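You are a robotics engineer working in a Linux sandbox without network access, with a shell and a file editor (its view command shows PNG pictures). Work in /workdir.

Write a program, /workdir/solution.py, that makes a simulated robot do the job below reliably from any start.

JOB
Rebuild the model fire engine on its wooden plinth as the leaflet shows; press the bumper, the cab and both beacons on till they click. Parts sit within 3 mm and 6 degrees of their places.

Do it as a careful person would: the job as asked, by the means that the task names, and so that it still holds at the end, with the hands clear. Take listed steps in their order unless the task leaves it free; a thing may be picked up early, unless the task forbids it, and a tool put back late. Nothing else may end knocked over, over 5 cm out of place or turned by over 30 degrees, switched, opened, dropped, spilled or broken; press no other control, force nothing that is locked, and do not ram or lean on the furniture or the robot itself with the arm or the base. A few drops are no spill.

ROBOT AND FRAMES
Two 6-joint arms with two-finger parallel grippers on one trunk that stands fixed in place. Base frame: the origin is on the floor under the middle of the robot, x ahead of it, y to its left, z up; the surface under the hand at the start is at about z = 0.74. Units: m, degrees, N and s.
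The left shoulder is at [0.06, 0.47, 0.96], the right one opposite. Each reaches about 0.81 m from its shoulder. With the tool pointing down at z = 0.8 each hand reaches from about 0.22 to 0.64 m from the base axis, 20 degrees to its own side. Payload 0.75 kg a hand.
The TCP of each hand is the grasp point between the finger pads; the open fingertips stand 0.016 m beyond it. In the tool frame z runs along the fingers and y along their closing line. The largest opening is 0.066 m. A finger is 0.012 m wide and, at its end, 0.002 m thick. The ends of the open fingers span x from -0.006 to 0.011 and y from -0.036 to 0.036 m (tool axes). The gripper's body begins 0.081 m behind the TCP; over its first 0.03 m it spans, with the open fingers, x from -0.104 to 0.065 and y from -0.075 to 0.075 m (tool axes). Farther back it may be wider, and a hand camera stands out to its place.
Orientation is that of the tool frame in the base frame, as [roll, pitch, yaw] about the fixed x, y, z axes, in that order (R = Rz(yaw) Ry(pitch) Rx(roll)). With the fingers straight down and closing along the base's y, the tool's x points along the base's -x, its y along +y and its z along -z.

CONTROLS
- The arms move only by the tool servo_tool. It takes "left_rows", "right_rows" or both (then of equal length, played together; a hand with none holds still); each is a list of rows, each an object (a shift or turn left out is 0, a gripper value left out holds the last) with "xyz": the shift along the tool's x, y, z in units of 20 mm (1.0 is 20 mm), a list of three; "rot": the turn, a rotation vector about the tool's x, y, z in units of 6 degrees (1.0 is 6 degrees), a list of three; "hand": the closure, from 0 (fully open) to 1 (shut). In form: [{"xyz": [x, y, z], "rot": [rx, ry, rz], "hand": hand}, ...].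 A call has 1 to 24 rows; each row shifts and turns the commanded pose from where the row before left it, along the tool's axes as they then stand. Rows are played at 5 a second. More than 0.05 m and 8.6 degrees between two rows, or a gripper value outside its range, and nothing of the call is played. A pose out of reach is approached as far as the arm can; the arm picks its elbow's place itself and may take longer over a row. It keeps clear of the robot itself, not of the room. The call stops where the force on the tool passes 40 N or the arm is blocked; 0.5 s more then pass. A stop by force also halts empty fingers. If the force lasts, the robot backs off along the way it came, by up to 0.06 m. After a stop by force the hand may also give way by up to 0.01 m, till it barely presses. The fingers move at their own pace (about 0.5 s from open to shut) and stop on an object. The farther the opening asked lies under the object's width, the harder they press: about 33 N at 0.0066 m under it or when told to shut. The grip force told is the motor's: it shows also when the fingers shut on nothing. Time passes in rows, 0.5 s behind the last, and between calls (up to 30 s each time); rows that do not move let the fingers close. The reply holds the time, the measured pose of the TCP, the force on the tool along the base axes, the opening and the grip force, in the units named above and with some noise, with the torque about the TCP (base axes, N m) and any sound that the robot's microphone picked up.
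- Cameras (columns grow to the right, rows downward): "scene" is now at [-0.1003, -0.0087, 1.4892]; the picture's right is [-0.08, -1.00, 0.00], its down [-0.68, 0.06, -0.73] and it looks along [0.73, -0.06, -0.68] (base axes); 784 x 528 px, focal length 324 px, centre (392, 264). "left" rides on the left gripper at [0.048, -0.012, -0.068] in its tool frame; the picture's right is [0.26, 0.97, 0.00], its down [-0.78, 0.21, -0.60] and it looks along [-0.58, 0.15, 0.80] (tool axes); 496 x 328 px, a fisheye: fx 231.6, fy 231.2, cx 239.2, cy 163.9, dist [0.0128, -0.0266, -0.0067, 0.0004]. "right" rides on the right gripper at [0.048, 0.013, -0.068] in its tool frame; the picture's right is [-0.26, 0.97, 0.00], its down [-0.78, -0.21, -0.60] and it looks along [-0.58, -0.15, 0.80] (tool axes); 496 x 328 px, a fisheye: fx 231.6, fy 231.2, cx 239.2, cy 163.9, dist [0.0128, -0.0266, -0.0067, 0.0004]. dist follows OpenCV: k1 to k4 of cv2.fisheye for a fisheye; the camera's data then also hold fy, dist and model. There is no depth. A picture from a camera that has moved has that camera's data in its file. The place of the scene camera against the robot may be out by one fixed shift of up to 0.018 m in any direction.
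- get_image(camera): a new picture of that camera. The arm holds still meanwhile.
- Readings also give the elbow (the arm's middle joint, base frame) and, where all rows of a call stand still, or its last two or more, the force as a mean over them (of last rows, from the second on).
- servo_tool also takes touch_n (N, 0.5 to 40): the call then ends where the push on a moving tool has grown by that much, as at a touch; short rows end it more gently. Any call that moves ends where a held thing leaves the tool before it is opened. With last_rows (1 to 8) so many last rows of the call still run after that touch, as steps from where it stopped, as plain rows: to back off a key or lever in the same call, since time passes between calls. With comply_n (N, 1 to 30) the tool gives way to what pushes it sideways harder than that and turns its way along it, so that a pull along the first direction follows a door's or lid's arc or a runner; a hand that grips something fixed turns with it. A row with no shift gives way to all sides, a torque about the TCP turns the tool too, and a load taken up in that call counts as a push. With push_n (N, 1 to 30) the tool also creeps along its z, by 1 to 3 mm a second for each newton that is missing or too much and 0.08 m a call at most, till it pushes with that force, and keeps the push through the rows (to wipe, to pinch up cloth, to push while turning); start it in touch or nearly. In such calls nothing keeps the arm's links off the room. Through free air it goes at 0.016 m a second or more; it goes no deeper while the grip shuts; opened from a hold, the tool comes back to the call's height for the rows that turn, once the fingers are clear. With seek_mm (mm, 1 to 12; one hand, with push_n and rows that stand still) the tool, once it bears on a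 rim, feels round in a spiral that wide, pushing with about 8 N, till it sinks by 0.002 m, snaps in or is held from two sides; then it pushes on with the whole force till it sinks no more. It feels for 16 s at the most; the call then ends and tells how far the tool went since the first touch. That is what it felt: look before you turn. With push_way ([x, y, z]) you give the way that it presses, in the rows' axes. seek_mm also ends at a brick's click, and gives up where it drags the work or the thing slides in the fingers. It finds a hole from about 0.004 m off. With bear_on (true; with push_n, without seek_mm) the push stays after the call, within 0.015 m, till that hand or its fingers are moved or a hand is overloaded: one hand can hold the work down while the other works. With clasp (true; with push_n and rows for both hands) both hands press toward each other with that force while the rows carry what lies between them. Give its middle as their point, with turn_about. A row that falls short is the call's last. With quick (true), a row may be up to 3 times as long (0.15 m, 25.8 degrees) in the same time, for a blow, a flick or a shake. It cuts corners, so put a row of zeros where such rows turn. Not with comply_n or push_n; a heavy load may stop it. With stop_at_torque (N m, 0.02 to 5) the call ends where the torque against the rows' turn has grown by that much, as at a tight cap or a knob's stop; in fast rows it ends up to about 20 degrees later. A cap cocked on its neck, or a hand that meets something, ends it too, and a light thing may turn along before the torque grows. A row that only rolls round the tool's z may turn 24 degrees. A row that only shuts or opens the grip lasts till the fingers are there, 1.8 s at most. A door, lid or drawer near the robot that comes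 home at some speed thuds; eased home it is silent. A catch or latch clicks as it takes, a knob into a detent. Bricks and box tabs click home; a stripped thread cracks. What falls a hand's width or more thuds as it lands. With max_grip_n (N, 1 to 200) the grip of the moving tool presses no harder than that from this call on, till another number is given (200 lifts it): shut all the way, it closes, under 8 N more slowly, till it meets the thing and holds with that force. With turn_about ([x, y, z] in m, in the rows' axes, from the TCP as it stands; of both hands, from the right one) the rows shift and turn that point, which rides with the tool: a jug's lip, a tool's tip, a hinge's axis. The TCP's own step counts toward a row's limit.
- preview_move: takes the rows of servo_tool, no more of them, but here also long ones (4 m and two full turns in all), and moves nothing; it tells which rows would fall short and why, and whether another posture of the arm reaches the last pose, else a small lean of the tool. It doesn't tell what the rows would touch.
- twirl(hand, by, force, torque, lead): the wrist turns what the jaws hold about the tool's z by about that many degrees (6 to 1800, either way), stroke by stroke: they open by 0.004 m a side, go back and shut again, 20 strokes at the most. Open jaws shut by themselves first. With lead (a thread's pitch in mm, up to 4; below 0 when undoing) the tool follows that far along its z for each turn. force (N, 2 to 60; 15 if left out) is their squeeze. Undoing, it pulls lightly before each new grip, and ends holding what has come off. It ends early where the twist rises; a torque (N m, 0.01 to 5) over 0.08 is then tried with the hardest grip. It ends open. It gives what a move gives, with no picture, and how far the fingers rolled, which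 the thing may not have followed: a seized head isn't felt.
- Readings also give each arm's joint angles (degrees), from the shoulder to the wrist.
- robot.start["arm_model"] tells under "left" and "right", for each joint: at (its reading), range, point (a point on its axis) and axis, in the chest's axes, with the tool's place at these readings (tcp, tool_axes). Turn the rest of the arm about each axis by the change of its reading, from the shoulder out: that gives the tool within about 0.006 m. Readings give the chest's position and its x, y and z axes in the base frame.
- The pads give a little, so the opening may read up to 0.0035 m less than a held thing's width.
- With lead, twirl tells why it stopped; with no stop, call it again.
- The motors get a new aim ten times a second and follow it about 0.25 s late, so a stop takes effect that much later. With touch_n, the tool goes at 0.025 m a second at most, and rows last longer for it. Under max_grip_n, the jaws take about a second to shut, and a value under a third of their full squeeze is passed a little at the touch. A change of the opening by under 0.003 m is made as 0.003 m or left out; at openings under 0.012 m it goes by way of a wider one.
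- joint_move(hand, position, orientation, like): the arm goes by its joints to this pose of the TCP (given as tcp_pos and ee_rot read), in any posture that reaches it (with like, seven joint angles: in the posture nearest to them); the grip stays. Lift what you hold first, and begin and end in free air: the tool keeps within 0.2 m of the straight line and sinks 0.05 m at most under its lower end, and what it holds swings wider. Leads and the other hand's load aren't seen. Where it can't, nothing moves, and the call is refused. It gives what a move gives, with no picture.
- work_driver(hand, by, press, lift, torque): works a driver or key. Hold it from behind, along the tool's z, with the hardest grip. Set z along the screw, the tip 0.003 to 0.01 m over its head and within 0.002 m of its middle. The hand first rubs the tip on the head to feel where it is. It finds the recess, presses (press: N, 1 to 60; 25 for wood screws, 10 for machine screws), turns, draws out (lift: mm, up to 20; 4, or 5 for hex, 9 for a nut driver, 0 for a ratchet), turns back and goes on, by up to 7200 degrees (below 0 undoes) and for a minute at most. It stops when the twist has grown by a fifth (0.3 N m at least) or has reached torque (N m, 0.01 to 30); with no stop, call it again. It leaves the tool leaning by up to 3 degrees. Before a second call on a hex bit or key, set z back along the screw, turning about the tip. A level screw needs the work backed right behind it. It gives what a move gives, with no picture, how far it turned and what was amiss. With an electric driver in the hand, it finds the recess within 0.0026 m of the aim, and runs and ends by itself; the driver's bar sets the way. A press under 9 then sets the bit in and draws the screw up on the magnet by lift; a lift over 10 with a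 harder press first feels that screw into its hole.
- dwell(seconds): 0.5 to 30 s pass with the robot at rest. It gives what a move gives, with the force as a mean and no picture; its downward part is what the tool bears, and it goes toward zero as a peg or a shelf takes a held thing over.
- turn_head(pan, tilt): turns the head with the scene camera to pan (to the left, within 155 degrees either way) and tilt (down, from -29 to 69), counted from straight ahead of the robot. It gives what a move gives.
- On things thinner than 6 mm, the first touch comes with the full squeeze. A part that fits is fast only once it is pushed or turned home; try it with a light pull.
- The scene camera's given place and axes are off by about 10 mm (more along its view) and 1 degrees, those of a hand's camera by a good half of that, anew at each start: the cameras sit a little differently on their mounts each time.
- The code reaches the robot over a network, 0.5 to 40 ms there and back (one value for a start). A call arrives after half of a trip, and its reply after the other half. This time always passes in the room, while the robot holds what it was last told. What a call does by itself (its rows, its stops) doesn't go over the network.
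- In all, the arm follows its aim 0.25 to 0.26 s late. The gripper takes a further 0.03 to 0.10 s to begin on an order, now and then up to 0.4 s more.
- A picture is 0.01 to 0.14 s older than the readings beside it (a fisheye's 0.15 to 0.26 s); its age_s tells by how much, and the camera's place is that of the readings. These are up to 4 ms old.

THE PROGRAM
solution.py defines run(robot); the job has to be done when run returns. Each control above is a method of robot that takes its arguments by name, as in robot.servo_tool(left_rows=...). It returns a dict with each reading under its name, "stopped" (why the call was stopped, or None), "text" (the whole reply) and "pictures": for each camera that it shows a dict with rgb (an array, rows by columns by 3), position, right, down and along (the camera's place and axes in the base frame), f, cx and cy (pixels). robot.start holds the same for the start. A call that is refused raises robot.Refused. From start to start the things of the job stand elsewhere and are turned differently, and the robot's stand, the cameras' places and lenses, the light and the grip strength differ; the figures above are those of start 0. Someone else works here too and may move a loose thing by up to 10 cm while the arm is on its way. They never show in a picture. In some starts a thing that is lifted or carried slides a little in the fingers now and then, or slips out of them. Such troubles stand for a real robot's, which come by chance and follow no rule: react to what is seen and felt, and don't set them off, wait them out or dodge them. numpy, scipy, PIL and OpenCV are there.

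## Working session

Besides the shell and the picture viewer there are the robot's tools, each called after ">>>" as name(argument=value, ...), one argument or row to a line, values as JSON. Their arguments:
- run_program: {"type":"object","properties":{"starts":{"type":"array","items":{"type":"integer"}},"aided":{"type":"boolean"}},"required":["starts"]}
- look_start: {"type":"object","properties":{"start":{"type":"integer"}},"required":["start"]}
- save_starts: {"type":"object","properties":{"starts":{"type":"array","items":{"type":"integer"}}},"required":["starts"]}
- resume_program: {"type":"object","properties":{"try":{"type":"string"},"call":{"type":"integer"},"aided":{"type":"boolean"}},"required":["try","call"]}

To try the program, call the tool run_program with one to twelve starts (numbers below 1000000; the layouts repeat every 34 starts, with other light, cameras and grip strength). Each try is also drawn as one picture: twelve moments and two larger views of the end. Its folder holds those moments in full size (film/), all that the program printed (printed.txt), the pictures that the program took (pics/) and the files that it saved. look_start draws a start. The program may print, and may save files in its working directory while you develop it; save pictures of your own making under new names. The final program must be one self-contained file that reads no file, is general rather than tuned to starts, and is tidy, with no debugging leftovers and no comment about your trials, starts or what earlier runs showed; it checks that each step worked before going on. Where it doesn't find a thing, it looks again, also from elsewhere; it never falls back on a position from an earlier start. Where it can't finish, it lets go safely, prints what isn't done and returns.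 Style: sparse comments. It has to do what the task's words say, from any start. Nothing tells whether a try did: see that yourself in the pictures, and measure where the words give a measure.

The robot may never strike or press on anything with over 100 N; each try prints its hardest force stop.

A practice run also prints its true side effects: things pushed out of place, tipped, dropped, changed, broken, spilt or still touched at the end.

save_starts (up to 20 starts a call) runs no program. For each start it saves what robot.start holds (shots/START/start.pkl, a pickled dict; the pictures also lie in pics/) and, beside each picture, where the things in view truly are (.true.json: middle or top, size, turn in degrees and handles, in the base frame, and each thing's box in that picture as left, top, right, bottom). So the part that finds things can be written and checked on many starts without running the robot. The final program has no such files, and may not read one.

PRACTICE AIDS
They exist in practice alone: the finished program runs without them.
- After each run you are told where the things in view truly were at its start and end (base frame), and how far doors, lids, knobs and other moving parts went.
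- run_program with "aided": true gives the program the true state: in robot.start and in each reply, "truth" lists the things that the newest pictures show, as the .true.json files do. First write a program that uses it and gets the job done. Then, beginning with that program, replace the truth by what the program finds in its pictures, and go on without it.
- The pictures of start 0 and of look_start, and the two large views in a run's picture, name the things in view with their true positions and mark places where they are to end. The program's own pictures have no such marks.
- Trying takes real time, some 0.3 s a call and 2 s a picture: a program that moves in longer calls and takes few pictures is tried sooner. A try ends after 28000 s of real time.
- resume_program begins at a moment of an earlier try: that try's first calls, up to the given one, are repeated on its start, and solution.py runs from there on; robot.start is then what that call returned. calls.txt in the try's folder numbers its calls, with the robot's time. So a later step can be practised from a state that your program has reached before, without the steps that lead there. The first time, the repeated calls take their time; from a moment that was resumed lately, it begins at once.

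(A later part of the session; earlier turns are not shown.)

```bash
cd /workdir && cat src/h_arm.py
```

```text
# Moving an arm

OPEN = 66.0
LOWEST, HIGHEST = np.array([[-100, -95, 29, -160, 18, -165], [100, 68, 170, 160, 120, 165]]) * DEG
BIG = np.array([False, True, True, False, False, False])
STIFFNESS = 7 / DEG  # of the big joints, in N m


class Trouble(Exception):
    """Something didn't go as planned."""


class Load:
    """A part in a hand."""

    def __init__(self, thing, place, width):
        self.thing, self.place, self.width, self.share, self.origin = thing, place, width, 1.0, thing.T


def sag(q):
    return (np.array([0, 1.3 * gravity_load(q)[1], 0.65, 0, 0, 0])) * DEG


def stiction(q):
    return np.array([0.17, 0.2 + 0.65 * abs(gravity_load(q)[1]), 0.3, 0.2, 0.2, 0.2]) * DEG


class Arm:
    """One arm. Its poses are the gripper's true ones in the world frame."""

    def __init__(self, robot, side, world_from_base, scene):
        self.robot, self.side, self.scene = robot, side, scene
        self.outward = 1 if side == "left" else -1
        self.shoulder = np.array([60, 470 * self.outward, 960.0])
        self.home = inverse(self.shoulder, pose((290, 480 * self.outward, 990), ry(np.pi)))[0]
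        self.sounds = ""
        self.read(robot.start)
        self.mount = inv(self.reading) @ Picture(robot.start["pictures"][side]).told
        self.cal = Calibration(self.shoulder, self.mount, world_from_base)
        self.trim, self.told = np.zeros(6), None
        self.load, self.finger_margin, self.parked, self.mats = None, None, False, []

    def read(self, reply):
        turned = Rotation.from_euler("xyz", reply[self.side + "_ee_rot"], degrees=True).as_matrix()
        self.reading = pose(1000 * np.array(reply[self.side + "_tcp_pos"]), turned)
        self.q = inverse(self.shoulder, self.reading)[0]
        self.width = 1000 * reply[self.side + "_gripper_width"]
        self.reply = reply
        self.sounds += reply.get("heard") or ""

    @property
    def tool(self):
        return self.tool_at(self.q)

    def tool_at(self, q):
        return self.cal.camera(q) @ inv(self.mount)

    def levers(self, q, point):
        """How a point of the tool moves with each joint."""
        return np.array([apply(self.tool_at(q + d), point) - apply(self.tool_at(q), point) for d in np.eye(6) * 1e-4]).T * 1e4

    def joints(self, tool):
        return self.cal.joints(tool @ self.mount)

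    def strain(self, tools, upright=1.0):
        """How awkward these tool poses are; infinite where out of reach."""
        q, span = self.cal.true_joints(tools @ self.mount)
        q = q - self.cal.x[:6]
        lean = np.arccos(np.clip(-tools[..., 2, 2], -1, 1))
        cost = (upright * (lean / (30 * DEG)) ** 2 + (np.maximum(span - 540, 0) / 35) ** 2 + 0.3 * (q[..., 5] / np.pi) ** 2
                + (np.maximum(np.maximum(LOWEST - q, q - HIGHEST) / (15 * DEG) + 1, 0) ** 2).sum(-1))
        return np.where(((q > LOWEST) & (q < HIGHEST)).all(-1), cost, np.inf)

    def jump(self, q):
        """Goes by the joints to these readings; this also makes the commanded pose known."""
        self.told = forward(self.shoulder, q - sag(q))
        angles = Rotation.from_matrix(self.told[:3, :3]).as_euler("xyz", degrees=True)
        try:
            self.read(self.robot.joint_move(hand=self.side, position=(self.told[:3, 3] / 1000).tolist(), orientation=angles.tolist()))
        except self.robot.Refused:
            self.told = forward(self.shoulder, self.q - sag(self.q))

    def play(self, commands, **options):
        """Commands these joint angles in turn. False if the robot stopped short."""
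        rows = []
        for q in commands:
            goal = forward(self.shoulder, np.clip(q, LOWEST - 7 * DEG, HIGHEST + 4 * DEG))
            whole = offset(goal, self.told)
            count = int(max(np.linalg.norm(whole[:3]) / 48, np.linalg.norm(whole[3:]) / (8.3 * DEG))) + 1
            for _ in range(count):
                step = whole.reshape(2, 3) @ self.told[:3, :3] / count
                rows.append({"xyz": (step[0] / 20).tolist(), "rot": (step[1] / (6 * DEG)).tolist()})
                self.told = nudge(self.told, whole / count)
        return all(self.send(rows[i:i + 24], **options) for i in range(0, len(rows), 24))

    def send(self, rows, **options):
        self.read(self.robot.servo_tool(**{self.side + "_rows": rows}, **options))
        if self.reply["stopped"]:
            self.told = self.reading
            if self.load:
                self.read(self.robot.servo_tool(**{self.side + "_rows": [{"hand": 1}]}) | {"stopped": self.reply["stopped"]})
        if self.load and self.width < 1.2:
            raise Trouble("the %s slipped out" % self.load.thing.kind.name)
        return not self.reply["stopped"]

    def grip(self, opening, **options):
        return self.send([{"hand": 1 - opening / OPEN}, {}], **options)

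    def glide(self, corners, pace=35.0, rest=1):
        """Runs through these poses on straight legs, easing into each."""
        commands, start, q0 = [], self.tool, self.q
        for corner in corners:
            q1 = self.joints(corner)
            count = int(1.3 * max(np.linalg.norm((corner - start)[:3, 3]) / pace, np.abs(q1 - q0).max() / (8 * DEG))) + 1
            for u in np.arange(1, count + 1) / count:
                q = self.joints(self.between(start, corner, 0.5 * u + 0.25 * (1 - np.cos(np.pi * u))))
                commands.append(q - sag(q) + self.trim + np.clip((q1 - q0) / DEG, -1, 1) * stiction(q))
            start, q0 = corner, q1
        going = self.play(commands + commands[-1:] * rest)
        lag = self.q - sag(self.q) - inverse(self.shoulder, self.told)[0]
        if going and (np.abs(lag) > stiction(self.q) + 1.2 * DEG).any() and self.room(self.tool) > 8:
            self.trim[:] = 0
            self.jump(self.q)
        return going

    def between(self, a, b, u):
        q = self.joints(a) * (1 - u) + self.joints(b) * u
        return pose(a[:3, 3] * (1 - u) + b[:3, 3] * u, self.tool_at(q)[:3, :3])

    def room(self, tool):
        skip = [self.load.thing] if self.load else []
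        gap = self.scene.hand_gap(tool, self.width, skip, 20)
        return min(gap, self.scene.gap(self.load.thing.shape, tool @ self.load.place, skip, 20)) if self.load else gap

    def clear(self, a, b, margin):
        count = int(max(np.linalg.norm((b - a)[:3, 3]) / 15, np.abs(self.joints(b) - self.joints(a)).max() / (7 * DEG))) + 2
        return all(self.room(self.between(a, b, u)) > margin for u in np.linspace(0, 1, count))

    def route(self, start, goal):
        """Up, across at the lowest height that is free, and down."""
        least = 90 if np.linalg.norm((goal - start)[:2, 3]) > 60 and not self.load else 0
        for height in max(start[2, 3], goal[2, 3], least) + np.arange(0, 180, 20):
            a, b = raised(start, height - start[2, 3]), raised(goal, height - goal[2, 3])
            if self.clear(a, b, 16) and self.clear(start, a, min(self.room(start) - 2, 4)) and self.clear(b, goal, min(self.room(goal) - 2, 4)):
                return [a, b, goal]
        return None

    def travel(self, goal):
        start = self.tool
        corners = self.route(start, goal)
        if corners is None:
            hub = pose((-60, 250 * self.outward, 200), ry(np.pi))
            legs = self.route(start, hub), self.route(hub, goal)
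            if None in legs:
                raise Trouble("no free way for the %s hand" % self.side)
            corners = legs[0] + legs[1]
        corners = [c for c, last in zip(corners, [start] + corners) if np.abs(c - last).max() > 1e-3] or [goal]
        self.parked = False
        if not self.glide(corners):
            raise Trouble("the %s arm was stopped on its way" % self.side)

    def step(self, goal, point=PAD, learn=True):
        """One small move toward the goal against the joints' friction. The big joints make up for the wrist."""
        q = self.joints(goal)
        moves = np.abs(q - self.q) > np.array([0, 0, 0, 0.3, 0.3, 0.25]) * DEG
        q = np.where(moves, q, self.q)
        J = self.levers(q, point)[:, :3]
        q[:3] += np.linalg.solve(J, apply(goal, point) - apply(self.tool_at(q), point))
        moves[:3] = np.abs(q - self.q)[:3] * np.linalg.norm(J, axis=0) > 0.25
        going = self.play([q - sag(q) + self.trim + moves * np.sign(q - self.q) * stiction(q)])
        if learn:
            self.trim = np.clip(self.trim + moves * np.clip(0.6 * (q - self.q), -0.3 * DEG, 0.3 * DEG), -DEG, DEG)
        return going

    def relax(self):
        return self.play([self.q - sag(self.q) + self.trim])

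    def miss(self, goal, point=PAD):
        return apply(self.tool, point) - apply(goal, point)

    def settle(self, goal, point=PAD, within=0.6, tries=10):
        for _ in range(tries):
            miss = self.miss(goal, point)
            if np.hypot(*miss[:2]) < within and abs(miss[2]) < 1.5 * within and np.linalg.norm(offset(self.tool, goal)[3:]) < 0.7 * DEG:
                return True
            self.step(goal, point)
        return False

    def press(self, point, forces, enough):
        """Bears straight down on what the point touches, harder and harder, till enough() holds."""
        start, hold = self.q, np.zeros(6)
        for force in forces:
            torques = -force * self.levers(self.q, point)[2] / 1000
            lead = torques / STIFFNESS + np.sign(torques) * stiction(self.q)
            going = self.play([np.where(BIG, self.q + lead, start + hold) - sag(self.q)] * 2)
            hold += np.clip(start - self.q, -DEG, DEG)
            note("   press", force, (self.q - start) / DEG, apply(self.tool, point), self.reply[self.side + "_force"], self.sounds)
            if enough() or not going:
                break
        self.relax()

    def vantage(self, target, distance, wish):
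        """The cost and pose of the best free view of the target. wish(headings, tilts) rates the ways to look."""
        ways = np.array(list(itertools.product(np.arange(0, 360, 10) * DEG, np.arange(0, 56, 7) * DEG, (1, 1.2, 1.45))))
        tools = np.array([pose(target, rz(heading) @ ry(np.pi - tilt)) @ pose((0, 0, -distance * farther), ry(36 * DEG))
                          for heading, tilt, farther in ways]) @ pose(-self.mount[:3, 3])
        costs = wish(ways[:, 0], ways[:, 1]) + 6 * (ways[:, 2] - 1) + self.strain(tools, 0.1)

        def check(i):
            free = self.room(tools[i]) > 14 and not self.scene.blocks(apply(tools[i], self.mount[:3, 3]), target)
            return 0 if free else np.inf, tools[i]

        return (cheapest(costs, check, 400) or (None, np.inf, None))[1:]

    def look(self):
        self.read(self.robot.dwell(seconds=0.5))
        pic = Picture(self.robot.get_image(camera=self.side)["pictures"][self.side])
        sight = sight_grid(pic, self.cal.camera(self.q), self.cal.doubt(self.q))
        if sight:
            self.cal.learn(self.q, *sight)
        pic.T, pic.sure, pic.sightings, pic.opening = self.cal.camera(self.q), bool(sight), self.cal.sightings, self.width
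        if self.finger_margin:
            self.mask_fingers(pic)
        return pic

    def appraise(self, *pictures):
        """Works out what in these pictures isn't the bare table, by the mat's colour in this camera."""
        for pic in pictures:
            mat = grown(pic.green, -3) & pic.free
            if mat.sum() > 3000:
                self.mats.append(np.median(tints(pic)[mat], 0))
        for pic in pictures:
            pic.evidence = paint_evidence(pic, np.median(self.mats, 0))
        return pictures[-1]

    def mask_fingers(self, pic):
        for T in finger_poses(pic.T @ inv(self.mount), pic.opening):
            pic.free = (pic.free & ~grown(pic.covered(FINGER.solids[:1], T), self.finger_margin)
                        & ~grown(pic.covered(FINGER.solids[1:], T), 2 * self.finger_margin))

    def fit_fingers(self, pictures):
        """Finds how the camera sits against the fingers."""
        guess = inv(nudge(self.cal.mount, self.cal.x[12:18]))
        views = []
        for pic in pictures:
            tips = pic.seen_from(np.eye(4))
            for place in finger_poses(np.eye(4), pic.opening):
                cut = [(BLACK, block(BLACK, 25, (-10, 25), (-22, 30))[1])]
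                views.append((tips.seen_from(np.eye(4), pic.frame & tips.covered(cut, guess @ place)), place, []))
        tool, _, share = fit_shape(FINGERTIP, guess, views, spread(2.5, 2.5), (14, 10, 7, 5, 3, 2, 2))
        self.mount, self.finger_margin = inv(tool), 3
        return share
```

```bash
cd /workdir && cat src/b_qkit.py src/e_fit.py
```

```text
def pin(x, y, z, r=2.5, h=7.3):
    return lathe(CREAM, (x, y, z), ((r, 0), (r, h - 2.3), (r - 1.2, h)), sides=12)


def peg(x, y, z, half, h):
    return block(CREAM, (x - half, x + half), (y - half, y + half), (z - 1, z + h))


def hole(x, y, r=2.7):
    return lathe(BLACK, (x, y, 0), ((r, -0.05), (r, 0.5)), sides=8)


def sides(*solids):
    """These solids and their mirror images in y."""
    return [(paint, points * [1, s, 1], *top) for paint, points, *top in solids for s in (1, -1)]


def ends(*solids):
    """These solids and their mirror images in x."""
    return [(paint, points * [s, 1, 1], *top) for paint, points, *top in solids for s in (1, -1)]


def chassis_solids():
    plinth = np.vstack([block(WOOD, 196, 55.3, (0, 16.3))[1], block(WOOD, 193.8, 53.1, (16.3, 18.4))[1]])
    mudguard = np.array([(-106 + 20.4 * np.cos(a), y, 36 + 20.4 * np.sin(a))
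                         for a in np.linspace(0.1, np.pi - 0.1, 12) for y in (30.3, 39)])
    pins = [(-163.5, 14, 31), (-118.2, 12, 36), (-82, 16, 36), (-57, 9, 48.2), (-26, 9, 64), (8, 28, 64), (72, 28, 64)]
    return [(WOOD, plinth), block(RED, (-40.3, 171), 38.8, (35.5, 64), GREY), block(GREY, (-72, -39), 28, (32, 48.2)),
            block(BLACK, (-150, -71), 28, (32, 36)), block(BLACK, (-172.5, -152.5), 24, (27, 31)),
            block(GREY, (170, 182.4), 36.5, (34, 36)), peg(130.2, 0, 64, 4.65, 7.8),
            *sides((RED, mudguard), lathe(BLACK, (128, 0, 36), ((17.5, 28), (17.5, 39.4)), 1, 24),
                   lathe(BLACK, (-106, 0, 36), ((17.5, 30.4), (17.5, 39.1)), 1, 24), *(pin(*p) for p in pins))]


def bumper_solids():
    return [prism(MIRROR, ((-11.1, 0.01), (-8.3, 38.1), (11.5, 38.1)), (0, 10.9), CHROME),
            block(CREAM, (-5.6, 0.9), 21, (10, 11.1)), peg(0.7, -30.2, 10.9, 1.8, 5.7), *sides(hole(0.9, 14)),
            *(pin(x, y, 10.9, 2.1, 6.4) for x, y in ((6.3, 9.1), (6.3, -9.1), (0.8, 30.2)))]


def panel_solids():
    return [block(RED, 4.1, 19.7, (0, 19.7), CHROME), block(CHROME, (-4.4, -3), 5, (3.9, 16.4)),
            *sides(block(CHROME, (-4.6, -3), (6.9, 19.5), (8.2, 15.6)), hole(0, 9.1, 2.3))]


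def siren_solids():
    return [block(MIRROR, (-5.2, 6.4), 5.8, (0, 7.3), CHROME), lathe(RED, (0, 0, 13.3), ((4, -7.5), (5, -6)), 0),
            lathe(CHROME, (0, 0, 13.3), ((5.8, -6.1), (5.8, 0), (3.3, 6.1), (1, 7.6)), 0), hole(0.6, 0, 2.3)]


def bell_solids():
    return [lathe(BRASS, (0, 0, 0), rings) for rings in (((6.4, 0), (6.4, 1.9), (5.4, 4.3)),
            ((5.4, 3.3), (5.4, 9.8), (4, 13.4)), ((1.5, 12.4), (1.5, 16.7)))]


def interior_solids():
    wheel = apply(pose((-10.7, -11.1, 26.2), ry(0.8)), lathe(CREAM, (0, 0, 0), ((6.2, -0.6), (6.2, 0.6)))[1])
    return [block(BLACK, (-21.5, -16.2), 20.6, (0, 24.4)), block(BLACK, (-21.4, -4), 20.5, (0, 3.9)),
            block(SEAT, (-5.1, 18.2), 21.8, (0, 12.5)), block(SEAT, (15.2, 21.1), 21.6, (11.5, 33.6)), (CREAM, wheel)]


def cab_solids():
    def ring(front, z):
        half = [(front + 8 - 8 * np.cos(a), 20.7 + 8 * np.sin(a)) for a in np.linspace(0, np.pi / 2, 4)]
        return [(x, s * y, z) for x, y in half + [(36.6, 28.7)] for s in (1, -1)]

    screen = np.array([(x + d, y, z) for x, z in ((-37.1, 28), (-34.4, 50)) for d in (-0.1, 1) for y in (-21, 21)])
    return [(RED, np.array(ring(-37.5, 0) + ring(-37.5, 24.7) + ring(-34, 53.7))), (GLASS, screen),
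            block(GLASS, (-27.5, -4.7), 28.8, (28, 50)), block(GLASS, (1.1, 24.5), 28.8, (28, 50)),
            block(GLASS, (35, 36.7), 17.5, (32.4, 46.9)), *sides(pin(-9.8, 16.1, 53.7, 2.3, 6.7))]


def beacon_solids():
    return [lathe(AMBER, (0, 0, 0), ((5.6, 3.5), (5.6, 10.3), (4.5, 12.6), (2.7, 13.9))),
            lathe(CHROME, (0, 0, 0), ((5.9, 0), (5.9, 3.5)))]


def cradle_solids():
    return [block(RED, 5.9, 15.8, (0, 25.6)), *sides(block(RED, 5.9, (8.7, 15.8), (0, 37.9)), hole(0, 9))]


def cover_solids():
    return [block(GREY, 12.9, 16, (0, 25.9)), *sides(hole(0, 9)),
            *(block(BLACK, 8.9, 16.1, (z - 0.8, z + 0.8)) for z in (8.5, 14.2, 19.9))]


def ladder_solids():
    return [*sides(block(YELLOW, 51.8, (5.4, 7.5), (8.8, 14))), *ends(block(RED, (26.5, 37.5), 6.5, (0, 7.3))),
            *(block(YELLOW, (8.1 * k - 0.8, 8.1 * k + 0.8), 5.9, (10.3, 11.9)) for k in range(-6, 7))]


def locker_solids():
    return [block(GREY, 45.1, 7.9, (0, 13.8)), *ends(block(BLACK, (19.6, 24.8), 8, (7.5, 10.8)), hole(32, 0))]


def turret_solids():
    return [lathe(GREY, (0, 0, 0), ((24, 0), (24, 7.3)), sides=32), block(RED, 10.6, 10.6, (6, 25.6)),
            pin(0, 0, 25.6, 3.1, 7.6)]


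def main_boom_solids():
    return [block(WHITE, 97.2, 7.9, (0, 13.7)), lathe(RED, (85.3, 0, 6.5), ((5.6, -8.3), (5.6, 8.3)), 1),
            block(BLACK, (-59.3, 67.2), 8, (1.3, 12.6)), pin(-85.3, 0, 13.7), pin(42.7, 0, 13.7), hole(85.1, 0, 3.3)]


def basket_boom_solids():
    return [block(WHITE, (-114, 84.7), 6.9, (0, 11.8)), block(WHITE, (84, 114.8), 10.9, (0, 2.8)),
            peg(100.9, 0, 2.8, 3.2, 6.8), lathe(BLACK, (-106.2, 0, 5.8), ((5.2, -7.3), (5.2, 7.3)), 1),
            block(BLACK, (-88, 74.8), 7, (1.5, 10.7)), hole(-102, 0), hole(26, 0)]


def basket_solids():
    walls = [block(RED, 11.8, 17.9, (0, 9))]
    for paint, z in ((RED, (0, 24.5)), (WHITE, (24.5, 26))):
        walls += ends(block(paint, (10.1, 11.9), 18, z)) + sides(block(paint, 11.9, (16.2, 18), z))
    return walls


ROUND = 24
PAD = np.array([3.9, 0, 13.5])
FAN = np.array([pose(R=ry(a) @ rz(b)) @ pose(-PAD) for a in np.arange(0, 360, 7.5) * DEG for b in (0, np.pi)])


def fan(at, axis, slant=np.eye(3)):
    """The tool poses, from all round, whose jaws close on this point along this axis."""
    y, x = np.eye(3)["xy".index(axis)], np.eye(3)["yx".index(axis)]
    return pose(at, slant @ np.stack([x, y, np.cross(x, y)], 1)) @ FAN


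class Kind:
    """A sort of part. Each grip is (closing axis, width, points where the fingertips may meet).

    'entry' is how far it slides onto its pins and 'sheath' how far over other parts, 'press' is where
    to press it till it clicks, and 'weak' lists grips that are only good for fetching it.
    """

    def __init__(self, name, solids, grips, symmetry=1, entry=7.3, press=None, mistakes=(), weak=(), sheath=0):
        self.name, self.shape, self.entry, self.press, self.mistakes = name, Shape(solids), entry, press, mistakes
        self.spins = np.array([pose(R=rz(2 * np.pi * k / symmetry)) for k in range(symmetry)])
        self.round, self.paints = symmetry == ROUND, np.setdiff1d(np.concatenate(self.shape.paints), MIRROR)
        faces = [np.eye(3), rx(np.pi), ry(np.pi / 2), rx(np.pi / 2), rx(-np.pi / 2), ry(-np.pi / 2)]
        self.rests = [R for R in faces[:{1: 6, 2: 4}.get(symmetry, 3)]
                      if np.abs(R[2]) @ self.shape.size < 3.5 * (np.abs(R[:2]) @ self.shape.size).min()]
        self.lead_in = max(entry, sheath) + 4
        self.grips, self.weak = [(axis, width, at) for axis, width, points in grips for at in points], weak
        grasps = [(T, width, rank) for rank, (axis, width, at) in enumerate(self.grips) for T in fan(at, axis)]
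        self.grasps, self.widths, self.ranks = (np.array(column) for column in zip(*grasps))

    def slanted(self):
        """Grasps for where no square one is in reach, with their widths and how much worse they are."""
        grips = [(*grip, 0) for grip in self.grips] + [(*grip, 2) for grip in self.weak]
        yaws, grasps = np.arange(0, 180, 15) if self.round else np.arange(-36, 37, 12), []
        for (axis, width, at, cost), roll, yaw, drop in itertools.product(grips, range(-24, 25, 8), yaws, (-1.5, 0, 1.5, 3)):
            j, askew = "xy".index(axis), 0 if self.round else yaw
            slant = rz(yaw * DEG) @ (ry, rx)[j](roll * DEG)
            line, point, reach = slant[:, j], np.array(at) - UP * drop, 0.75 * width + 4
            depths, _, normals = zip(*(self.shape.cast(point - way * reach, way[None]) for way in (line, -line)))
            (a, b), facing = np.ravel(depths), np.abs(np.vstack(normals) @ np.c_[line, rz((yaw - askew) * DEG)[:, j]])
            if (facing > [0.75, 0.85]).all() and 2 * reach - a - b > 0.8 * width:
                cost += (roll / 12) ** 2 + (askew / 18) ** 2 + 0.1 * abs(drop) + 3 * (width < 6)
                grasps += [(T, 2 * reach - a - b + 0.2 * abs(askew), cost) for T in fan(point + line * (a - b) / 2, axis, slant)]
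        return (np.array(column) for column in zip(*grasps))

    def differ(self, A, B):
        """Whether two poses are more than a small error apart."""
        return min(np.linalg.norm(offset(A @ spin, B)[3:]) for spin in self.spins) > 25 * DEG


CHASSIS = Kind("chassis", chassis_solids(), [("y", 110, [(0, 0, 10)])])
CHASSIS.rests = CHASSIS.rests[:1]
BEACON = Kind("beacon", beacon_solids(), [("y", 11.4, [(0, 0, 6.5), (0, 0, 8.5)])], ROUND, 6.7, (0, 0, 13.9))

# What goes where, in the leaflet's order: name, kind, the thing that carries it, its seat on that.
STEPS = [
    ("bumper", Kind("bumper", bumper_solids(), [("x", 22.6, [(0.2, 0, 9), (0.2, 0, 10.5)])], press=(-3, 0, 11),
                    weak=[("y", 22.4, (6.3, 0, 16.5))] + [(axis, width, (0.8, y, z)) for y in (-30.2, 30.2)
                                                          for axis, width, z in (("x", 21, 8.5), ("x", 3.6, 16), ("y", 3.6, 16))]),
     "chassis", (-164.4, 0, 31)),
    ("headlight panel", Kind("panel", panel_solids(), [("y", 39.4, [(0, 0, 13)]), ("x", 8.4, [(0, 0, 13)])], entry=6.4),
     "bumper", (6.3, 0, 10.9)),
    ("siren", Kind("siren", siren_solids(), [("y", 11.6, [(-1, 0, 12), (-2.5, 0, 14)]), ("x", 14.5, [(0, 0, 11)])],
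                   entry=5.7, mistakes=[pose(R=rz(k * np.pi / 4)) for k in range(1, 8)]), "bumper", (0.1, -30.2, 10.9)),
    ("bell", Kind("bell", bell_solids(), [("y", 11, [(0, 0, 6.5), (0, 0, 8.5)])], ROUND, 6.4),
     "bumper", (0.8, 30.2, 10.9)),
    ("interior", Kind("interior", interior_solids(), [("x", 42.6, [(0, 0, 20)]), ("y", 43.2, [(18, 0, 25)])]),
     "chassis", (-121.7, 0, 36)),
    ("cab", Kind("cab", cab_solids(), [("y", 57.4, [(5, 0, 40), (5, 0, 46)])], press=(14, 0, 53.7), sheath=34),
     "chassis", (-113, 0, 36)),
    ("left beacon", BEACON, "cab", (-9.8, -16.1, 53.7)),
    ("right beacon", BEACON, "cab", (-9.8, 16.1, 53.7)),
    ("engine cover", Kind("cover", cover_solids(), [("y", 32, [(0, 0, 17), (0, 0, 22)]), ("x", 25.8, [(0, 0, 17)])], 2),
     "chassis", (-57, 0, 48.2)),
    ("cradle", Kind("cradle", cradle_solids(), [("y", 31.6, [(0, 0, 24), (0, 0, 31)]), ("x", 11.8, [(0, 0, 18)])], 2),
     "chassis", (-26, 0, 64)),
    ("ladder", Kind("ladder", ladder_solids(), [("y", 15, [(0, 0, 9), (15, 0, 9), (-15, 0, 9)])], 2,
                    mistakes=[pose((8.1, 0, 0)), pose((-8.1, 0, 0))], weak=[("y", 15, (x, 0, 10.5)) for x in (-40, -25, 25, 40)]),
     "chassis", (40, 28, 64)),
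    ("locker", Kind("locker", locker_solids(), [("y", 15.8, [(0, 0, 7.5), (12, 0, 9), (-12, 0, 9)])], 2,
                    weak=[("y", 15.8, (x, 0, 9)) for x in (-36, 36)]),
     "chassis", (40, -28, 64)),
    ("turret", Kind("turret", turret_solids(), [("y", 21.2, [(0, 0, 16), (0, 0, 20)])], 4, 7.8),
     "chassis", (130.2, 0, 64)),
    ("main boom", Kind("main boom", main_boom_solids(), [("y", 15.8, [(0, 0, 7), (20, 0, 8), (-20, 0, 8)])], entry=12.3,
                       weak=[("y", 15.8, (x, 0, 8)) for x in (-60, 60)]),
     "chassis", (45.1, 0, 89.6)),
    ("basket boom", Kind("basket boom", basket_boom_solids(), [("y", 13.8, [(-20, 0, 6.5), (0, 0, 7.5), (-40, 0, 7.5)])],
                         weak=[("y", 13.8, (x, 0, 7.5)) for x in (-75, 50)]),
     "main boom", (16.7, 0, 13.7)),
    ("basket", Kind("basket", basket_solids(), [("y", 36, [(0, 0, 15), (0, 0, 20)]), ("x", 23.8, [(0, 0, 17)])], 2, 6.8),
     "basket boom", (100.9, 0, 2.8)),
]

# The leaflet's stand, the wall beside the table, and the robot's own foot (in the base frame).
SHEET = np.array([137, 211, 269.0])
EASEL = Shape([(WHITE, np.array([(x, s * SHEET[1], z) for x, z in ((0, 0), SHEET[::2], (176, 0)) for s in (1, -1)]))], 4)
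WALL = Shape([block(WHITE, (-500, 700), (-650, -555), (-8, 600))], 8)
FOOT = Shape([block(BLACK, (-200, 182), 620, (700, 836))], 8)

# The gripper in its tool frame; a finger's y counts outward from its pad.
FINGER = Shape([
    (BLACK, np.array([(x, y, 16) for x in (-1.1, 8.9) for y in (0, 1.7)]
                     + [(x, y, -36) for x in (-19.6, 18.9) for y in (5, 25)])),
    (BLACK, np.array([(x, y, z) for x, z in ((18.9, -36), (31, -45), (36, -54), (36, -75), (-33, -75), (-19.6, -36))
                      for y in (5 - 0.09 * (z + 36), 27)]))])
FINGERTIP = Shape(FINGER.solids[:1])
BODY = Shape([block(BLACK, 34, 75, (-113, -81)), block(BLACK, (-104, -30), 24, (-175, -81)),
              block(BLACK, (30, 66), 26, (-100, -60)), block(BLACK, 40, 40, (-240, -110))], 4)


def finger_poses(tool, opening):
    return [tool @ pose((0, s * opening / 2, 0), np.diag([1, s, 1])) for s in (1, -1)]


# Fitting shapes to pictures

ALIKE = 10.0  # so many neighbouring edge points err together


def edge_hits(pic, points, tangents, reach):
    """The picture's edges across these outline points.

    Gives which points show, how a point's motion moves it across its edge (px per mm),
    and the offsets and strengths of the three best edges near each.
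    """
    moved = pic.project(points[:, None] + np.concatenate([np.zeros((len(points), 1, 3)), 0.01 * tangents[:, None],
                                                          np.tile(0.01 * np.eye(3), (len(points), 1, 1))], 1))
    uv, along = moved[:, 0], unit(moved[:, 1] - moved[:, 0])
    across = along[:, ::-1] * [1, -1]
    slope = ((moved[:, 2:] - uv[:, None]) * across[:, None]).sum(2) * 100
    steps = np.arange(-reach - 1, reach + 1.1, 0.5)
    line = uv[:, None] + steps[:, None] * across[:, None]
    profile = sum(sample(pic.smooth, line + k * along[:, None]) for k in (-1.2, 0, 1.2)) / 3
    rise = np.linalg.norm(profile[:, 2:] - profile[:, :-2], axis=2)
    a, b, c = rise[:, :-2], rise[:, 1:-1], rise[:, 2:]
    peak = (b > a) & (b >= c) & pic.shows(line[:, 2:-2])
    strength = peak * np.clip((b - 1.5) / (12 + 0.08 * profile[:, 2:-2].mean(2)), 0, 1) ** 0.7
    place = steps[2:-2] + 0.25 * (a - c) / np.minimum(a - 2 * b + c, -1e-6) * peak
    best = np.argsort(-strength / (1 + (place / reach) ** 2), axis=1)[:, :3]
    return pic.shows(uv), slope, np.take_along_axis(place, best, 1), np.take_along_axis(strength, best, 1)


def solve_edges(J, places, strengths, prior, pull, scales):
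    """The step that lays outline points on edges, its information, and each point's support."""
    x, i = np.zeros(J.shape[1]), np.arange(len(J))
    for scale in scales:
        r = places - (J @ x)[:, None]
        w = strengths / (1 + (r / scale) ** 2) ** 2
        k = w.argmax(1)
        info = J.T @ (J * w[i, k, None])
        x = np.linalg.solve(info + prior, J.T @ (w[i, k] * places[i, k]) + prior @ pull)
    return x, info, (np.minimum(2 * strengths, 1) * np.exp(-(places - (J @ x)[:, None]) ** 2)).max(1)


def fit_shape(shape, T, views, prior, reaches=(4, 3, 2), anchor=None, most=260):
    """The pose near T at which the shape's outline lies on the pictures' edges.

    Each view is (picture, the shape's place on the thing that is fitted, what may hide it). The prior
    holds the pose to the anchor. Gives the pose, its information and the share of the outline that is met.
    """
    anchor = T if anchor is None else anchor
    info, share = np.zeros((6, 6)), 0.0
    for reach in reaches:
        rows = []
        for pic, place, screens in views:
            at, eye = T @ place, pic.T[:3, 3]
            edges = shape.outline(apply(np.linalg.inv(at), eye), most)[0]
            edges = edges[pic.shows(pic.project(apply(at, edges[:, :3])))]
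            for screen, S in screens:
                edges = edges[~screen.hides(apply(inv(S), eye), apply(inv(S) @ at, edges[:, :3]))]
            if len(edges) >= 4:
                points = apply(at, edges[:, :3])
                _, slope, places, strengths = edge_hits(pic, points, edges[:, 3:6] @ at[:3, :3].T, reach)
                rows.append((np.c_[slope, np.cross(points - T[:3, 3], slope)], places, strengths))
        if not rows:
            break
        J, places, strengths = (np.vstack(column) for column in zip(*rows))
        step, info, support = solve_edges(J, places, strengths, ALIKE * prior, offset(anchor, T),
                                          np.geomspace(0.6 * reach, max(0.6, 0.25 * reach), 5))
        T, share = nudge(T, step), float(support.mean())
    return T, info / ALIKE, share
```

```bash
cd /workdir && cat src/k_look.py src/g_scene.py src/x_log.py
```

```text
# Looking round

# Views of the left half of the table: the spot looked at, the distance, the heading and the tilt.
SURVEY = [(-120, 370, 215, 0, 10), (40, 400, 215, 20, 15), (250, 400, 230, 0, 42), (270, 270, 240, -20, 45),
          (130, 300, 200, -30, 25), (90, 90, 260, -45, 25), (-60, 10, 230, -70, 35), (-110, 170, 200, -100, 10),
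          (20, 210, 200, -60, 15), (-20, 300, 190, -40, 30)]
TALLEST = 62.0


class Bench:
    """The two arms and what they have seen."""

    def __init__(self, robot):
        self.robot, self.scene = robot, Scene()
        self.arms = [Arm(robot, side, pose(), self.scene) for side in ("left", "right")]

    def get_bearings(self):
        """Takes the arms out of the head's view, and finds the board and what stands round it."""
        for arm in self.arms:
            arm.jump(inverse(arm.shoulder, raised(arm.reading, max(1000 - arm.reading[2, 3], 5)))[0])
            count = int(np.linalg.norm(offset(forward(arm.shoulder, arm.home), arm.reading)[:3]) / 30) + 2
            arm.parked = arm.play(np.linspace(arm.q, arm.home, count) - sag(arm.home))
        for pan, tilt in ((-4, 52), (10, 45), (-20, 45), (0, 62)):
            self.robot.turn_head(pan=pan, tilt=tilt)
            self.robot.dwell(seconds=0.5)
            self.overview = Picture(self.robot.get_image(camera="scene")["pictures"]["scene"])
            board = find_board(self.overview)
            if board is not None:
                break
        else:
            raise Trouble("the work board isn't in sight")
        for arm in self.arms:
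            arm.cal = Calibration(arm.shoulder, arm.mount, inv(board))
        self.overview.T = inv(fit_board(self.overview, board)) @ self.overview.told
        self.easel, self.scene.midline = Thing(EASEL, find_easel(self.overview)), inv(board)[1, 3]
        self.scene.things += [self.easel, Thing(WALL, pose()), Thing(FOOT, inv(board))]

    def park(self, but=None):
        for arm in self.arms:
            if arm is not but and not arm.parked:
                arm.travel(arm.tool_at(arm.home))
                arm.parked = True

    def survey(self):
        """Pictures of the whole table. They also tell how each arm truly stands and where its fingers are."""
        everything, self.scene.floor = [], TALLEST
        for arm in self.arms:
            self.park(but=arm)
            arm.grip(OPEN)
            pictures = []
            for x, y, distance, heading, tilt in SURVEY:
                _, tool = arm.vantage(np.array([x, arm.outward * y, 0]), distance, lambda headings, tilts: (
                    wrap(headings - arm.outward * heading * DEG) / 0.5) ** 2 + ((tilts - tilt * DEG) / 0.2) ** 2)
                if tool is not None:
                    arm.travel(tool)
                    pictures.append(arm.look())
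            if arm.cal.sightings < 3:
                raise Trouble("the %s camera can't make out the board" % arm.side)
            arm.grip(20)
            arm.fit_fingers(pictures[-4:] + [arm.look()])
            arm.grip(OPEN)
            pictures = [pic for pic in pictures if pic.sure or pic.sightings >= 3]
            for pic in pictures:
                arm.mask_fingers(pic)
            arm.appraise(*pictures)
            everything += pictures
        self.scene.floor = TABLE
        prior = spread(np.array([15, 15, 0.1]), np.array([0.1, 0.1, 4]))
        self.easel.T = self.scene.fit(self.easel, everything + [self.overview], prior, reaches=(9, 7, 5, 3, 2))[0]
        return everything

    def view(self, target, distance, tilt, earlier=(), floor=TABLE):
        """A new picture of the target, from another side than the earlier ones; None if no hand gets there."""
        def wish(headings, tilts):
            sight = np.c_[np.cos(headings) * np.sin(tilts), np.sin(headings) * np.sin(tilts), -np.cos(tilts)]
            return ((tilts - tilt * DEG) / 0.35) ** 2 + sum(
                4 * np.exp(4 * (sight @ unit(target - pic.T[:3, 3]) - 1)) for pic in earlier)

        self.scene.floor = floor
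        try:
            ways = [(*arm.vantage(target, distance, wish), arm) for arm in self.arms]
            _, tool, arm = min(ways, key=lambda way: way[0] + way[2].parked + 5 * bool(way[2].load))
            if tool is None:
                return None
            self.park(but=arm)
            arm.travel(tool)
        finally:
            self.scene.floor = TABLE
        return arm.appraise(arm.look())

    def find(self, kinds, pictures, near=None):
        """Looks round till a part of each of these kinds is made out beyond doubt, and gives those found."""
        found, looked, pictures = [], [], list(pictures)

        def weights(xy):
            weight = np.where((xy[..., 0] < 340) & (np.abs(xy[..., 1]) < 480), 1.0, 0.1)
            if near is not None:
                weight = weight * (0.02 + np.exp(-((xy - near[:2]) ** 2).sum(-1) / 140 ** 2))
            for spot in looked:
                weight = weight * (1 - 0.9 * np.exp(-((xy - spot[:2]) ** 2).sum(-1) / 50 ** 2))
            return weight

        def close_ups(thing):
            return [pic for pic in pictures if np.linalg.norm(pic.T[:3, 3] - thing.centre) < 200
                    and pic.shows(pic.project(thing.centre)) and pic.T[:3, 2] @ unit(thing.centre - pic.T[:3, 3]) > 0.95]

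        for turns_left in range(24, -1, -1):
            found += self.scene.detect(Counter(kinds) - Counter(thing.kind for thing in found), pictures)
            doubtful = [thing for thing in found if (thing.merit < 1.2 or thing.lead < 0.15) and len(close_ups(thing)) < 3]
            note("find", len(pictures), len(found), "of", len(kinds), [(t.kind.name, t.centre.round(), round(t.merit, 2), round(t.lead, 2)) for t in doubtful])
            if not turns_left or len(found) == len(kinds) and not doubtful:
                break
            views = [self.view(thing.centre, max(135, thing.shape.radius + 70), 38, close_ups(thing))
                     for thing in sorted(doubtful, key=lambda thing: thing.centre[1])]
            if len(found) < len(kinds):
                target = self.scene.unseen(pictures, weights)
                earlier = [pic for pic in pictures if pic.shows(pic.project(target))][-2:]
                views.append(self.view(target, 200, 15, earlier, TALLEST))
                looked.append(target)
                note("   looked at", target)
            elif not any(views):
                break
            pictures += filter(None, views)
            for thing in doubtful:
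                found.remove(thing)
                self.scene.things.remove(thing)
        return found


# What is known of the table

PLAUSIBLE = 0.8


class Thing:
    def __init__(self, shape, T, kind=None):
        self.shape, self.T, self.kind = shape, T, kind
        self.pictures, self.merit, self.lead = [], 2.0, 1.0

    @property
    def centre(self):
        return apply(self.T, self.shape.middle)


class Scene:
    def __init__(self):
        self.board = Thing(Shape([block(MAT, *BOARD, (TABLE, 0))], 2), pose())
        self.things, self.midline, self.floor = [self.board], 0.0, TABLE

    def gap(self, shape, T, skip=(), within=12.0):
        """How far the shape at T is from the table and all on it, told up to 'within'."""
        best = min(apply(T, shape.corners)[:, 2].min() - self.floor, within)
        centre = apply(T, shape.middle)
        for thing in self.things:
            if thing not in skip and np.linalg.norm(thing.centre - centre) < thing.shape.radius + shape.radius + best:
                best = min(best, gap_between(shape, T, thing.shape, thing.T, within))
        return best

    def hand_gap(self, tool, opening, skip=(), within=12.0):
        fingers = min(self.gap(FINGER, T, skip, within) for T in finger_poses(tool, opening))
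        return min(fingers, self.gap(BODY, tool, skip, within + 4) - 4)

    def blocks(self, eye, target):
        """Whether anything but what lies at the target stands in the line of sight."""
        end = target + 12 * unit(eye - target)
        return any(thing.shape.hides(apply(inv(thing.T), eye), apply(inv(thing.T), [end]))[0]
                   for thing in self.things[1:] if np.linalg.norm(thing.centre - target) > 5)

    def screens(self, thing, eye):
        """The things that may stand between the eye and this one."""
        sight, out = thing.centre - eye, []
        for other in self.things[1:]:
            t = np.clip((other.centre - eye) @ sight / (sight @ sight), 0, 1)
            if other is not thing and np.linalg.norm(eye + t * sight - other.centre) < other.shape.radius + thing.shape.radius:
                out.append((other.shape, other.T))
        return out

    def fit(self, thing, pictures, prior, **options):
        views = [(pic, np.eye(4), self.screens(thing, pic.T[:3, 3])) for pic in pictures]
        return fit_shape(thing.shape, thing.T, views, prior, **options)

    def unexplained(self, pic, skip=()):
        """The picture without the things that are known."""
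        free = pic.free
        for thing in self.things[1:]:
            if thing not in skip:
                free = free & ~grown(pic.covered(thing.shape.solids, thing.T), 4 if thing.kind else 9)
        return pic.seen_from(pic.T, free)

    def likeness(self, thing, pic):
        """How well a picture bears out that the thing lies where it is thought to."""
        (score,), (area,) = colour_score(thing.shape, [thing.T], [self.unexplained(pic, [thing])])
        return score / max(area, 1) + self.fit(thing, [pic], spread(0.01, 0.01), reaches=(2,))[2]

    def unseen(self, pictures, weights):
        """Where to look next: at what lies unexplained, else at the table that has been seen least."""
        cells, evidence, seen = plan_view([self.unexplained(pic) for pic in pictures])
        need = weights(cells[..., :2]) * (np.maximum(1 - seen / 0.4, 0) + 60 * (evidence > 0.25) * (seen < 2.5))
        for thing in self.things[1:]:
            need *= thing.shape.distance(apply(inv(thing.T), cells.reshape(-1, 3)), 9).reshape(need.shape) > 8
        need = blur(need, 30 / CELL)
        return cells.reshape(-1, 3)[need.argmax()]

    def weigh(self, kind, peaks, views):
        """A loose part fitted from each of these poses, and from those that it is easily taken for."""
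        pictures, fits = [view.whole for view in views], []
        starts = [climb(kind.shape, resting(kind.shape, T), views) for T in peaks]
        starts += [T @ mistake for T in [T for T in starts if T[2, 2] > 0.9][:1] for mistake in kind.mistakes]
        for T in starts:
            fit = Thing(kind.shape, None, kind)
            for reaches in ((5, 3), (3, 2)):
                fit.T = resting(kind.shape, T)
                T, _, fit.share = self.fit(fit, pictures, rest_prior(fit, 3, 8), reaches=reaches)
            (fit.score,), (fit.area,) = colour_score(kind.shape, [T], views)
            fit.T, fit.pictures, fit.red = T, pictures, red_match(kind.shape, T, views)
            fits.append(fit)
        return fits

    def explain(self, kinds, cells, views):
        """The best fit of each kind that may be what lies on these cells."""
        centre, size, _ = cv2.minAreaRect(cells[:, :2].astype(np.float32))
        views = best_views(views, cells[thinned(len(cells), 50)], 4 + (max(size) > 150) * 2)
        hues = sum(np.maximum(evidence_at(pic, cells[:, None], np.arange(ANY)), 0).sum(0) for pic in views)
        peaks = {}
        for kind in kinds:
            length = kind.shape.size.max()
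            if 0.3 * max(size) < length < 2.2 * max(size) + 10 and hues[kind.paints].max() > 0.5 * hues.max():
                peaks[kind] = search(kind, views, np.array(centre), min(8 + abs(max(size) - length) / 2, 60))
        least = max([0.62 * found[0][0] for found in peaks.values()] + [10])
        fits = [self.weigh(kind, [T for k, (score, T) in enumerate(found) if score > least and (k < 4 or T[2, 2] > 0.9)], views)
                for kind, found in peaks.items()]
        return [champion(some, max(fit.area for fit in sum(fits, []))) for some in fits if some]

    def detect(self, kinds, pictures):
        """Finds parts of these kinds among what lies unexplained in the pictures, and adds them."""
        kinds, found, known = list(Counter(kinds).elements()), [], {}
        views = [self.unexplained(pic) for pic in pictures]
        while kinds and views:
            patches = blobs(views)
            worth, fits = np.zeros((len(patches), len(kinds))), {}
            for i, cells in enumerate(patches):
                key = (*np.rint(cells.mean(0) / 2), len(cells) // 8)
                if key not in known:
                    known[key] = self.explain(set(kinds), cells, views)
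                for fit, (j, kind) in itertools.product(known[key], enumerate(kinds)):
                    if fit.kind is kind and fit.merit > PLAUSIBLE:
                        worth[i, j], fits[i, j] = (fit.merit - 0.6) * fit.score ** 0.15, fit
            chosen = [fits[pair] for pair in zip(*linear_sum_assignment(-worth)) if pair in fits]
            if not chosen:
                break
            bar = min(max(fit.merit for fit in chosen) - 0.15, 1.25)
            for fit in sorted(chosen, key=lambda fit: -fit.score):
                if fit.merit >= bar and all(gap_between(fit.shape, fit.T, other.shape, other.T, 1) > -2 for other in found):
                    self.things.append(fit)
                    found.append(fit)
                    kinds.remove(fit.kind)
                    for view in views:
                        view.free = view.free & ~grown(view.covered(fit.shape.solids, fit.T), 4)
                elif fit.merit >= bar:
                    fit.merit = 0
        return found


def champion(fits, area):
    """The best of a part's fits. Its lead tells by how much it beats those in other poses."""
    for fit in fits:
        fit.merit = fit.score / max(area, 1) + fit.share - 0.07 * (fit.T[2, 2] < 0.7) - 0.03 * (fit.T[2, 2] < -0.7)
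    best = max(fits, key=lambda fit: fit.merit + 0.6 * fit.red)
    best.lead = min((best.merit - fit.merit + 0.6 * (best.red - fit.red) for fit in fits if fit.kind.differ(fit.T, best.T)), default=1)
    return best


def resting(shape, T):
    """The pose in which a thing with T's lower face lies there: flat, or across the board's edge."""
    down = np.argmax(np.abs(T[2, :3]))
    normal = T[:3, down] * np.sign(T[2, down])
    R = turn(unit(np.cross(normal, UP)) * np.arccos(min(normal[2], 1))) @ T[:3, :3]
    centre = apply(T, shape.middle)
    beyond = np.abs(centre[:2]) - BOARD
    tips = [np.eye(3)]
    if -1 < beyond.max() < shape.radius:
        away = unit(np.maximum(beyond, 0) if beyond.min() > 0 else np.eye(2)[beyond.argmax()]) * np.sign(centre[:2])
        tips = [turn(np.cross(UP, [*away, 0]) * a * DEG) for a in range(30)]
    points = (shape.probes - shape.middle) @ np.swapaxes(np.array(tips) @ R, 1, 2)
    out = (np.abs(points[..., :2] + centre[:2]) - BOARD).max(2)
    heights = (np.clip(-8 * out, TABLE, 0) - points[..., 2]).max(1)
    k = np.argmin(heights + 0.002 * np.arange(len(tips)))
    return pose([*centre[:2], heights[k]], tips[k] @ R) @ pose(-shape.middle)


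def rest_prior(thing, shift, angle):
    """How a thing at rest can be off: freely along the table, hardly at all in height and tilt."""
    beyond = (np.abs(thing.centre[:2]) - BOARD).max()
    if np.abs(thing.T[2, :3]).max() < 0.9998 or abs(beyond) < 4:
        return spread(np.array([shift, shift, 1.0]), np.array([2.5, 2.5, angle]))
    return spread(np.array([shift, shift, 0.1]), np.array([0.1, 0.1, angle]))


def gap_between(a, A, b, B, within):
    relative = inv(B) @ A
    return min(b.distance(apply(relative, a.probes), within).min(), a.distance(apply(inv(relative), b.probes), within).min())


def find_board(pic):
    """The board's pose in the base frame, roughly, from the head's picture."""
    step, top = 4.0, 748.0
    x, y = np.meshgrid(np.arange(-100, 1000, step), np.arange(-800, 800, step))
    bright = blur(pic.rgb, 1.0).sum(2) > 1.5 * np.median(pic.rgb.sum(2)[pic.green]) if pic.green.any() else pic.green
    merit = np.where(pic.green, 1, np.where(bright, -0.7, 0)).astype(np.float32) * pic.free
    found = []
    for yaw in np.arange(-20, 20.1, 0.5) * DEG:
        cells = sample(merit, pic.project(np.stack([x, y, np.full_like(x, top)], 2) @ rz(yaw).T))
        cover = cv2.blur(cells, tuple(int(n) for n in 2 * BOARD / step), borderType=cv2.BORDER_CONSTANT)
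        best = cover > cover.max() - 0.002
        found.append((cover.max(), pose(rz(yaw) @ [x[best].mean(), y[best].mean(), top], rz(yaw))))
    cover, T = max(found, key=lambda pair: pair[0])
    return T if cover > 0.35 else None


def fit_board(pic, T):
    """Refines the board's pose by its outline, allowing for the play of the head camera's mount."""
    lever = np.eye(6)
    lever[:3, 3:] = np.cross(np.eye(3), T[:3, 3] - pic.T[:3, 3]).T
    doubt = lever @ np.linalg.inv(spread(12, 1.2)) @ lever.T + np.linalg.inv(spread(np.array([40, 40, 0.1]), np.array([0.01, 0.01, 5])))
    return fit_shape(Scene().board.shape, T, [(pic, np.eye(4), [])], np.linalg.inv(doubt), (10, 7, 5, 3, 2, 2), most=500)[0]


def find_easel(pic):
    """The pose of the leaflet's stand, by its print."""
    grey = np.log(pic.rgb.sum(2) + 30)
    printed = np.minimum(blur(np.abs(blur(grey, 0.6) - blur(grey, 2)), 2) / 0.025, 1)
    v, u = (a.ravel() for a in np.meshgrid(np.linspace(-0.09, 1.09, 14), np.linspace(-1.14, 1.14, 20)))
    weights = np.where((np.abs(u) < 1) & (np.abs(v - 0.5) < 0.5), 1, np.where(v > 0, -2, -0.5))
    sheet = np.c_[v * SHEET[0], u * SHEET[1], v * SHEET[2]]
    feet = np.array(list(itertools.product(np.arange(170, 420, 6), np.arange(-250, 250, 6), [TABLE])))
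    found = []
    for yaw in np.arange(-24, 25, 3) * DEG:
        scores = sample(printed, pic.project(sheet @ rz(yaw).T + feet[:, None])) @ weights
        found.append((scores.max(), pose(feet[scores.argmax()], rz(yaw))))
    return max(found, key=lambda pair: pair[0])[1]


import pickle, time, traceback
np.set_printoptions(suppress=True, linewidth=220, precision=2)
LOG=[]; NOTES=[]
def fmt(x): return ' '.join('%.2f'%v for v in np.r_[x[:3],x[3:]/DEG])
def note(*a): NOTES.append('[%d] '%len(LOG)+' '.join(str(x) for x in a).replace('np.float64','').replace('array',''))
class Spy:
    def __init__(s,robot):
        s.robot=robot; s.start=robot.start; s.Refused=robot.Refused; s.truth={}; s.n=0; s.see(robot.start); s.cpu=0
    def see(s,r):
        for t in r.get('truth') or []:
            k=t['name']
            if 'beacon' in k:
                ks=[n for n in s.truth if 'beacon' in n]
                d=[np.linalg.norm(np.array(s.truth[n]['centre'])-t['centre']) for n in ks]
                k=ks[int(np.argmin(d))] if ks and (min(d)<.005 or len(ks)==2) else 'amber beacon %d'%len(ks)
            s.truth[k]=t
    def __getattr__(s,name):
        def call(**kw):
            r=getattr(s.robot,name)(**kw); s.see(r); d=dict(r)
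            if r.get('pictures'):
                d['pictures']={}
                for c,p in r['pictures'].items(): s.n+=1; d['pictures'][c]={k:v for k,v in p.items() if k!='rgb'}; d['pictures'][c]['n']=s.n
            LOG.append((name,kw,d))
            odd=[l for l in r.get('text','').split('\n') if l and not l.startswith(('time','left','right','chest','head','stops so','stopped in'))]
            if name!='get_image' and (odd or r.get('stopped')): note('   >>',name,str(r.get('stopped'))[:110],odd)
            return r
        return call
NAMES={'bumper':'front bumper','headlight panel':'headlight panel','siren':'siren','bell':'brass bell','interior':'cab interior','cab':'fire engine cab','left beacon':'amber beacon 0','right beacon':'amber beacon 1','cradle':'boom cradle','engine cover':'engine cover','ladder':'yellow ladder','locker':'tool locker','turret':'boom turret','main boom':'main boom','basket boom':'basket boom','basket':'rescue basket','chassis':'fire engine chassis'}
SHOTS=[]
_look=Arm.look
def look(self):
    g=self.cal.camera(self.q); p=_look(self); p.n=self.robot.n
    if not p.sure or np.abs(offset(p.T,g)[:3]).max()>1.5: note('   look',self.side,p.n,p.sure,fmt(offset(p.T,g)))
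    SHOTS.append(dict(n=p.n,side=self.side,T=p.T,mount=self.mount,opening=p.opening,call=len(LOG),things=[(t.kind.name,t.T) for t in self.scene.things if t.kind],load=(self.load.thing.kind.name,self.load.place) if self.load else None))
    return p
Arm.look=look
_settle=Arm.settle
def settle(self,goal,point=PAD,**k):
    n=len(LOG); m=self.miss(goal,point); r=_settle(self,goal,point,**k)
    if not r or len(LOG)-n>5: note('   settle',r,len(LOG)-n,m,'->',self.miss(goal,point),offset(self.tool,goal)[3:]/DEG,'trim',self.trim/DEG)
    return r
Arm.settle=settle
def dump(extra=None):
    pickle.dump(dict(log=LOG,shots=SHOTS,extra=extra),open('log.pkl','wb')); open('notes.txt','w').write('\n'.join(NOTES)+'\n')
B=[]
def truth_pose(t):
    return B[0].W@pose([*np.array(t['centre'][:2])*1000,t['foot_top_z'][0]*1000],rz(t['yaw']*DEG))
def versus(thing):
    """the truth of this thing against the estimate: centre shift, yaw, true tilt"""
    b=B[0]
    if getattr(b,'W',None) is None: return ''
    name=NAMES[next(n for n,k,*_ in STEPS+[('chassis',CHASSIS)] if k is thing.kind)].rstrip(' 01')
    ts=[t for k,t in b.robot.truth.items() if k.startswith(name)]
    if not ts: return 'no truth'
    d,t=min(((apply(b.W,np.array(t['centre'])*1000)-thing.centre,t) for t in ts),key=lambda p:np.linalg.norm(p[0]))
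    return 'TRUTH %s yaw %.0f tilt %s/%.0f'%(d.round(1),rotvec(truth_pose(t)[:3,:3]@thing.T[:3,:3].T)[2]/DEG,t.get('tilt',0),np.arccos(min(1,thing.T[2,2]))/DEG)
_find=Bench.find
def find(self,kinds,*a,**k):
    t0=time.process_time(); r=_find(self,kinds,*a,**k); t=self.robot.truth.get('fire engine chassis')
    if kinds==[CHASSIS] and r and t and not self.built:
        self.W=pose(); self.W=r[0].T@inv(truth_pose(t)); R=self.arms[0].cal.stand[:3,:3]
        if self.W[0,0]<0: note('CHASSIS REVERSED')
    for x in r: note('   found',x.kind.name,x.centre.round(),'%.2f %.2f'%(x.merit,x.lead),versus(x))
    note('   find took %.0f s'%(time.process_time()-t0)); return r
Bench.find=find
_in_hand=Builder.in_hand
def in_hand(self,arm,pic,*a):
    P=arm.load.place; _in_hand(self,arm,pic,*a); note('   in hand',pic.n,fmt(offset(arm.load.place,P)),'share %.2f'%arm.load.share,'width %.1f'%arm.width,versus(arm.load.thing))
Builder.in_hand=in_hand
_locate=Builder.locate
def locate(self,thing,pic,*a,**k):
    P=thing.T; r=_locate(self,thing,pic,*a,**k); note('   locate',pic.n,fmt(offset(thing.T,P)),'share %.2f'%r,versus(thing)); return r
Builder.locate=locate
_sits=Builder.sits
def sits(self,thing,pic):
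    r=_sits(self,thing,pic); note('   RESULT',thing.kind.name,pic.n,r,versus(thing)); return r
Builder.sits=sits
_init=Builder.__init__
def init(self,robot): _init(self,robot); B.append(self)
Builder.__init__=init
_run=run
def run(robot):
    spy=Spy(robot)
    try: _run(spy)
    except Exception: note(traceback.format_exc()); print(traceback.format_exc())
    finally:
        b=B[0]; note('cpu %.0f'%time.process_time())
        print('built',len(b.built)-1,'calls',len(LOG),'pictures',spy.n,'troubles',[n.split('TROUBLE')[1] for n in NOTES if 'TROUBLE' in n])
        dump(dict(W=getattr(b,'W',None),built={n:t.T for n,t in b.built.items()},easel=b.easel.T))
```

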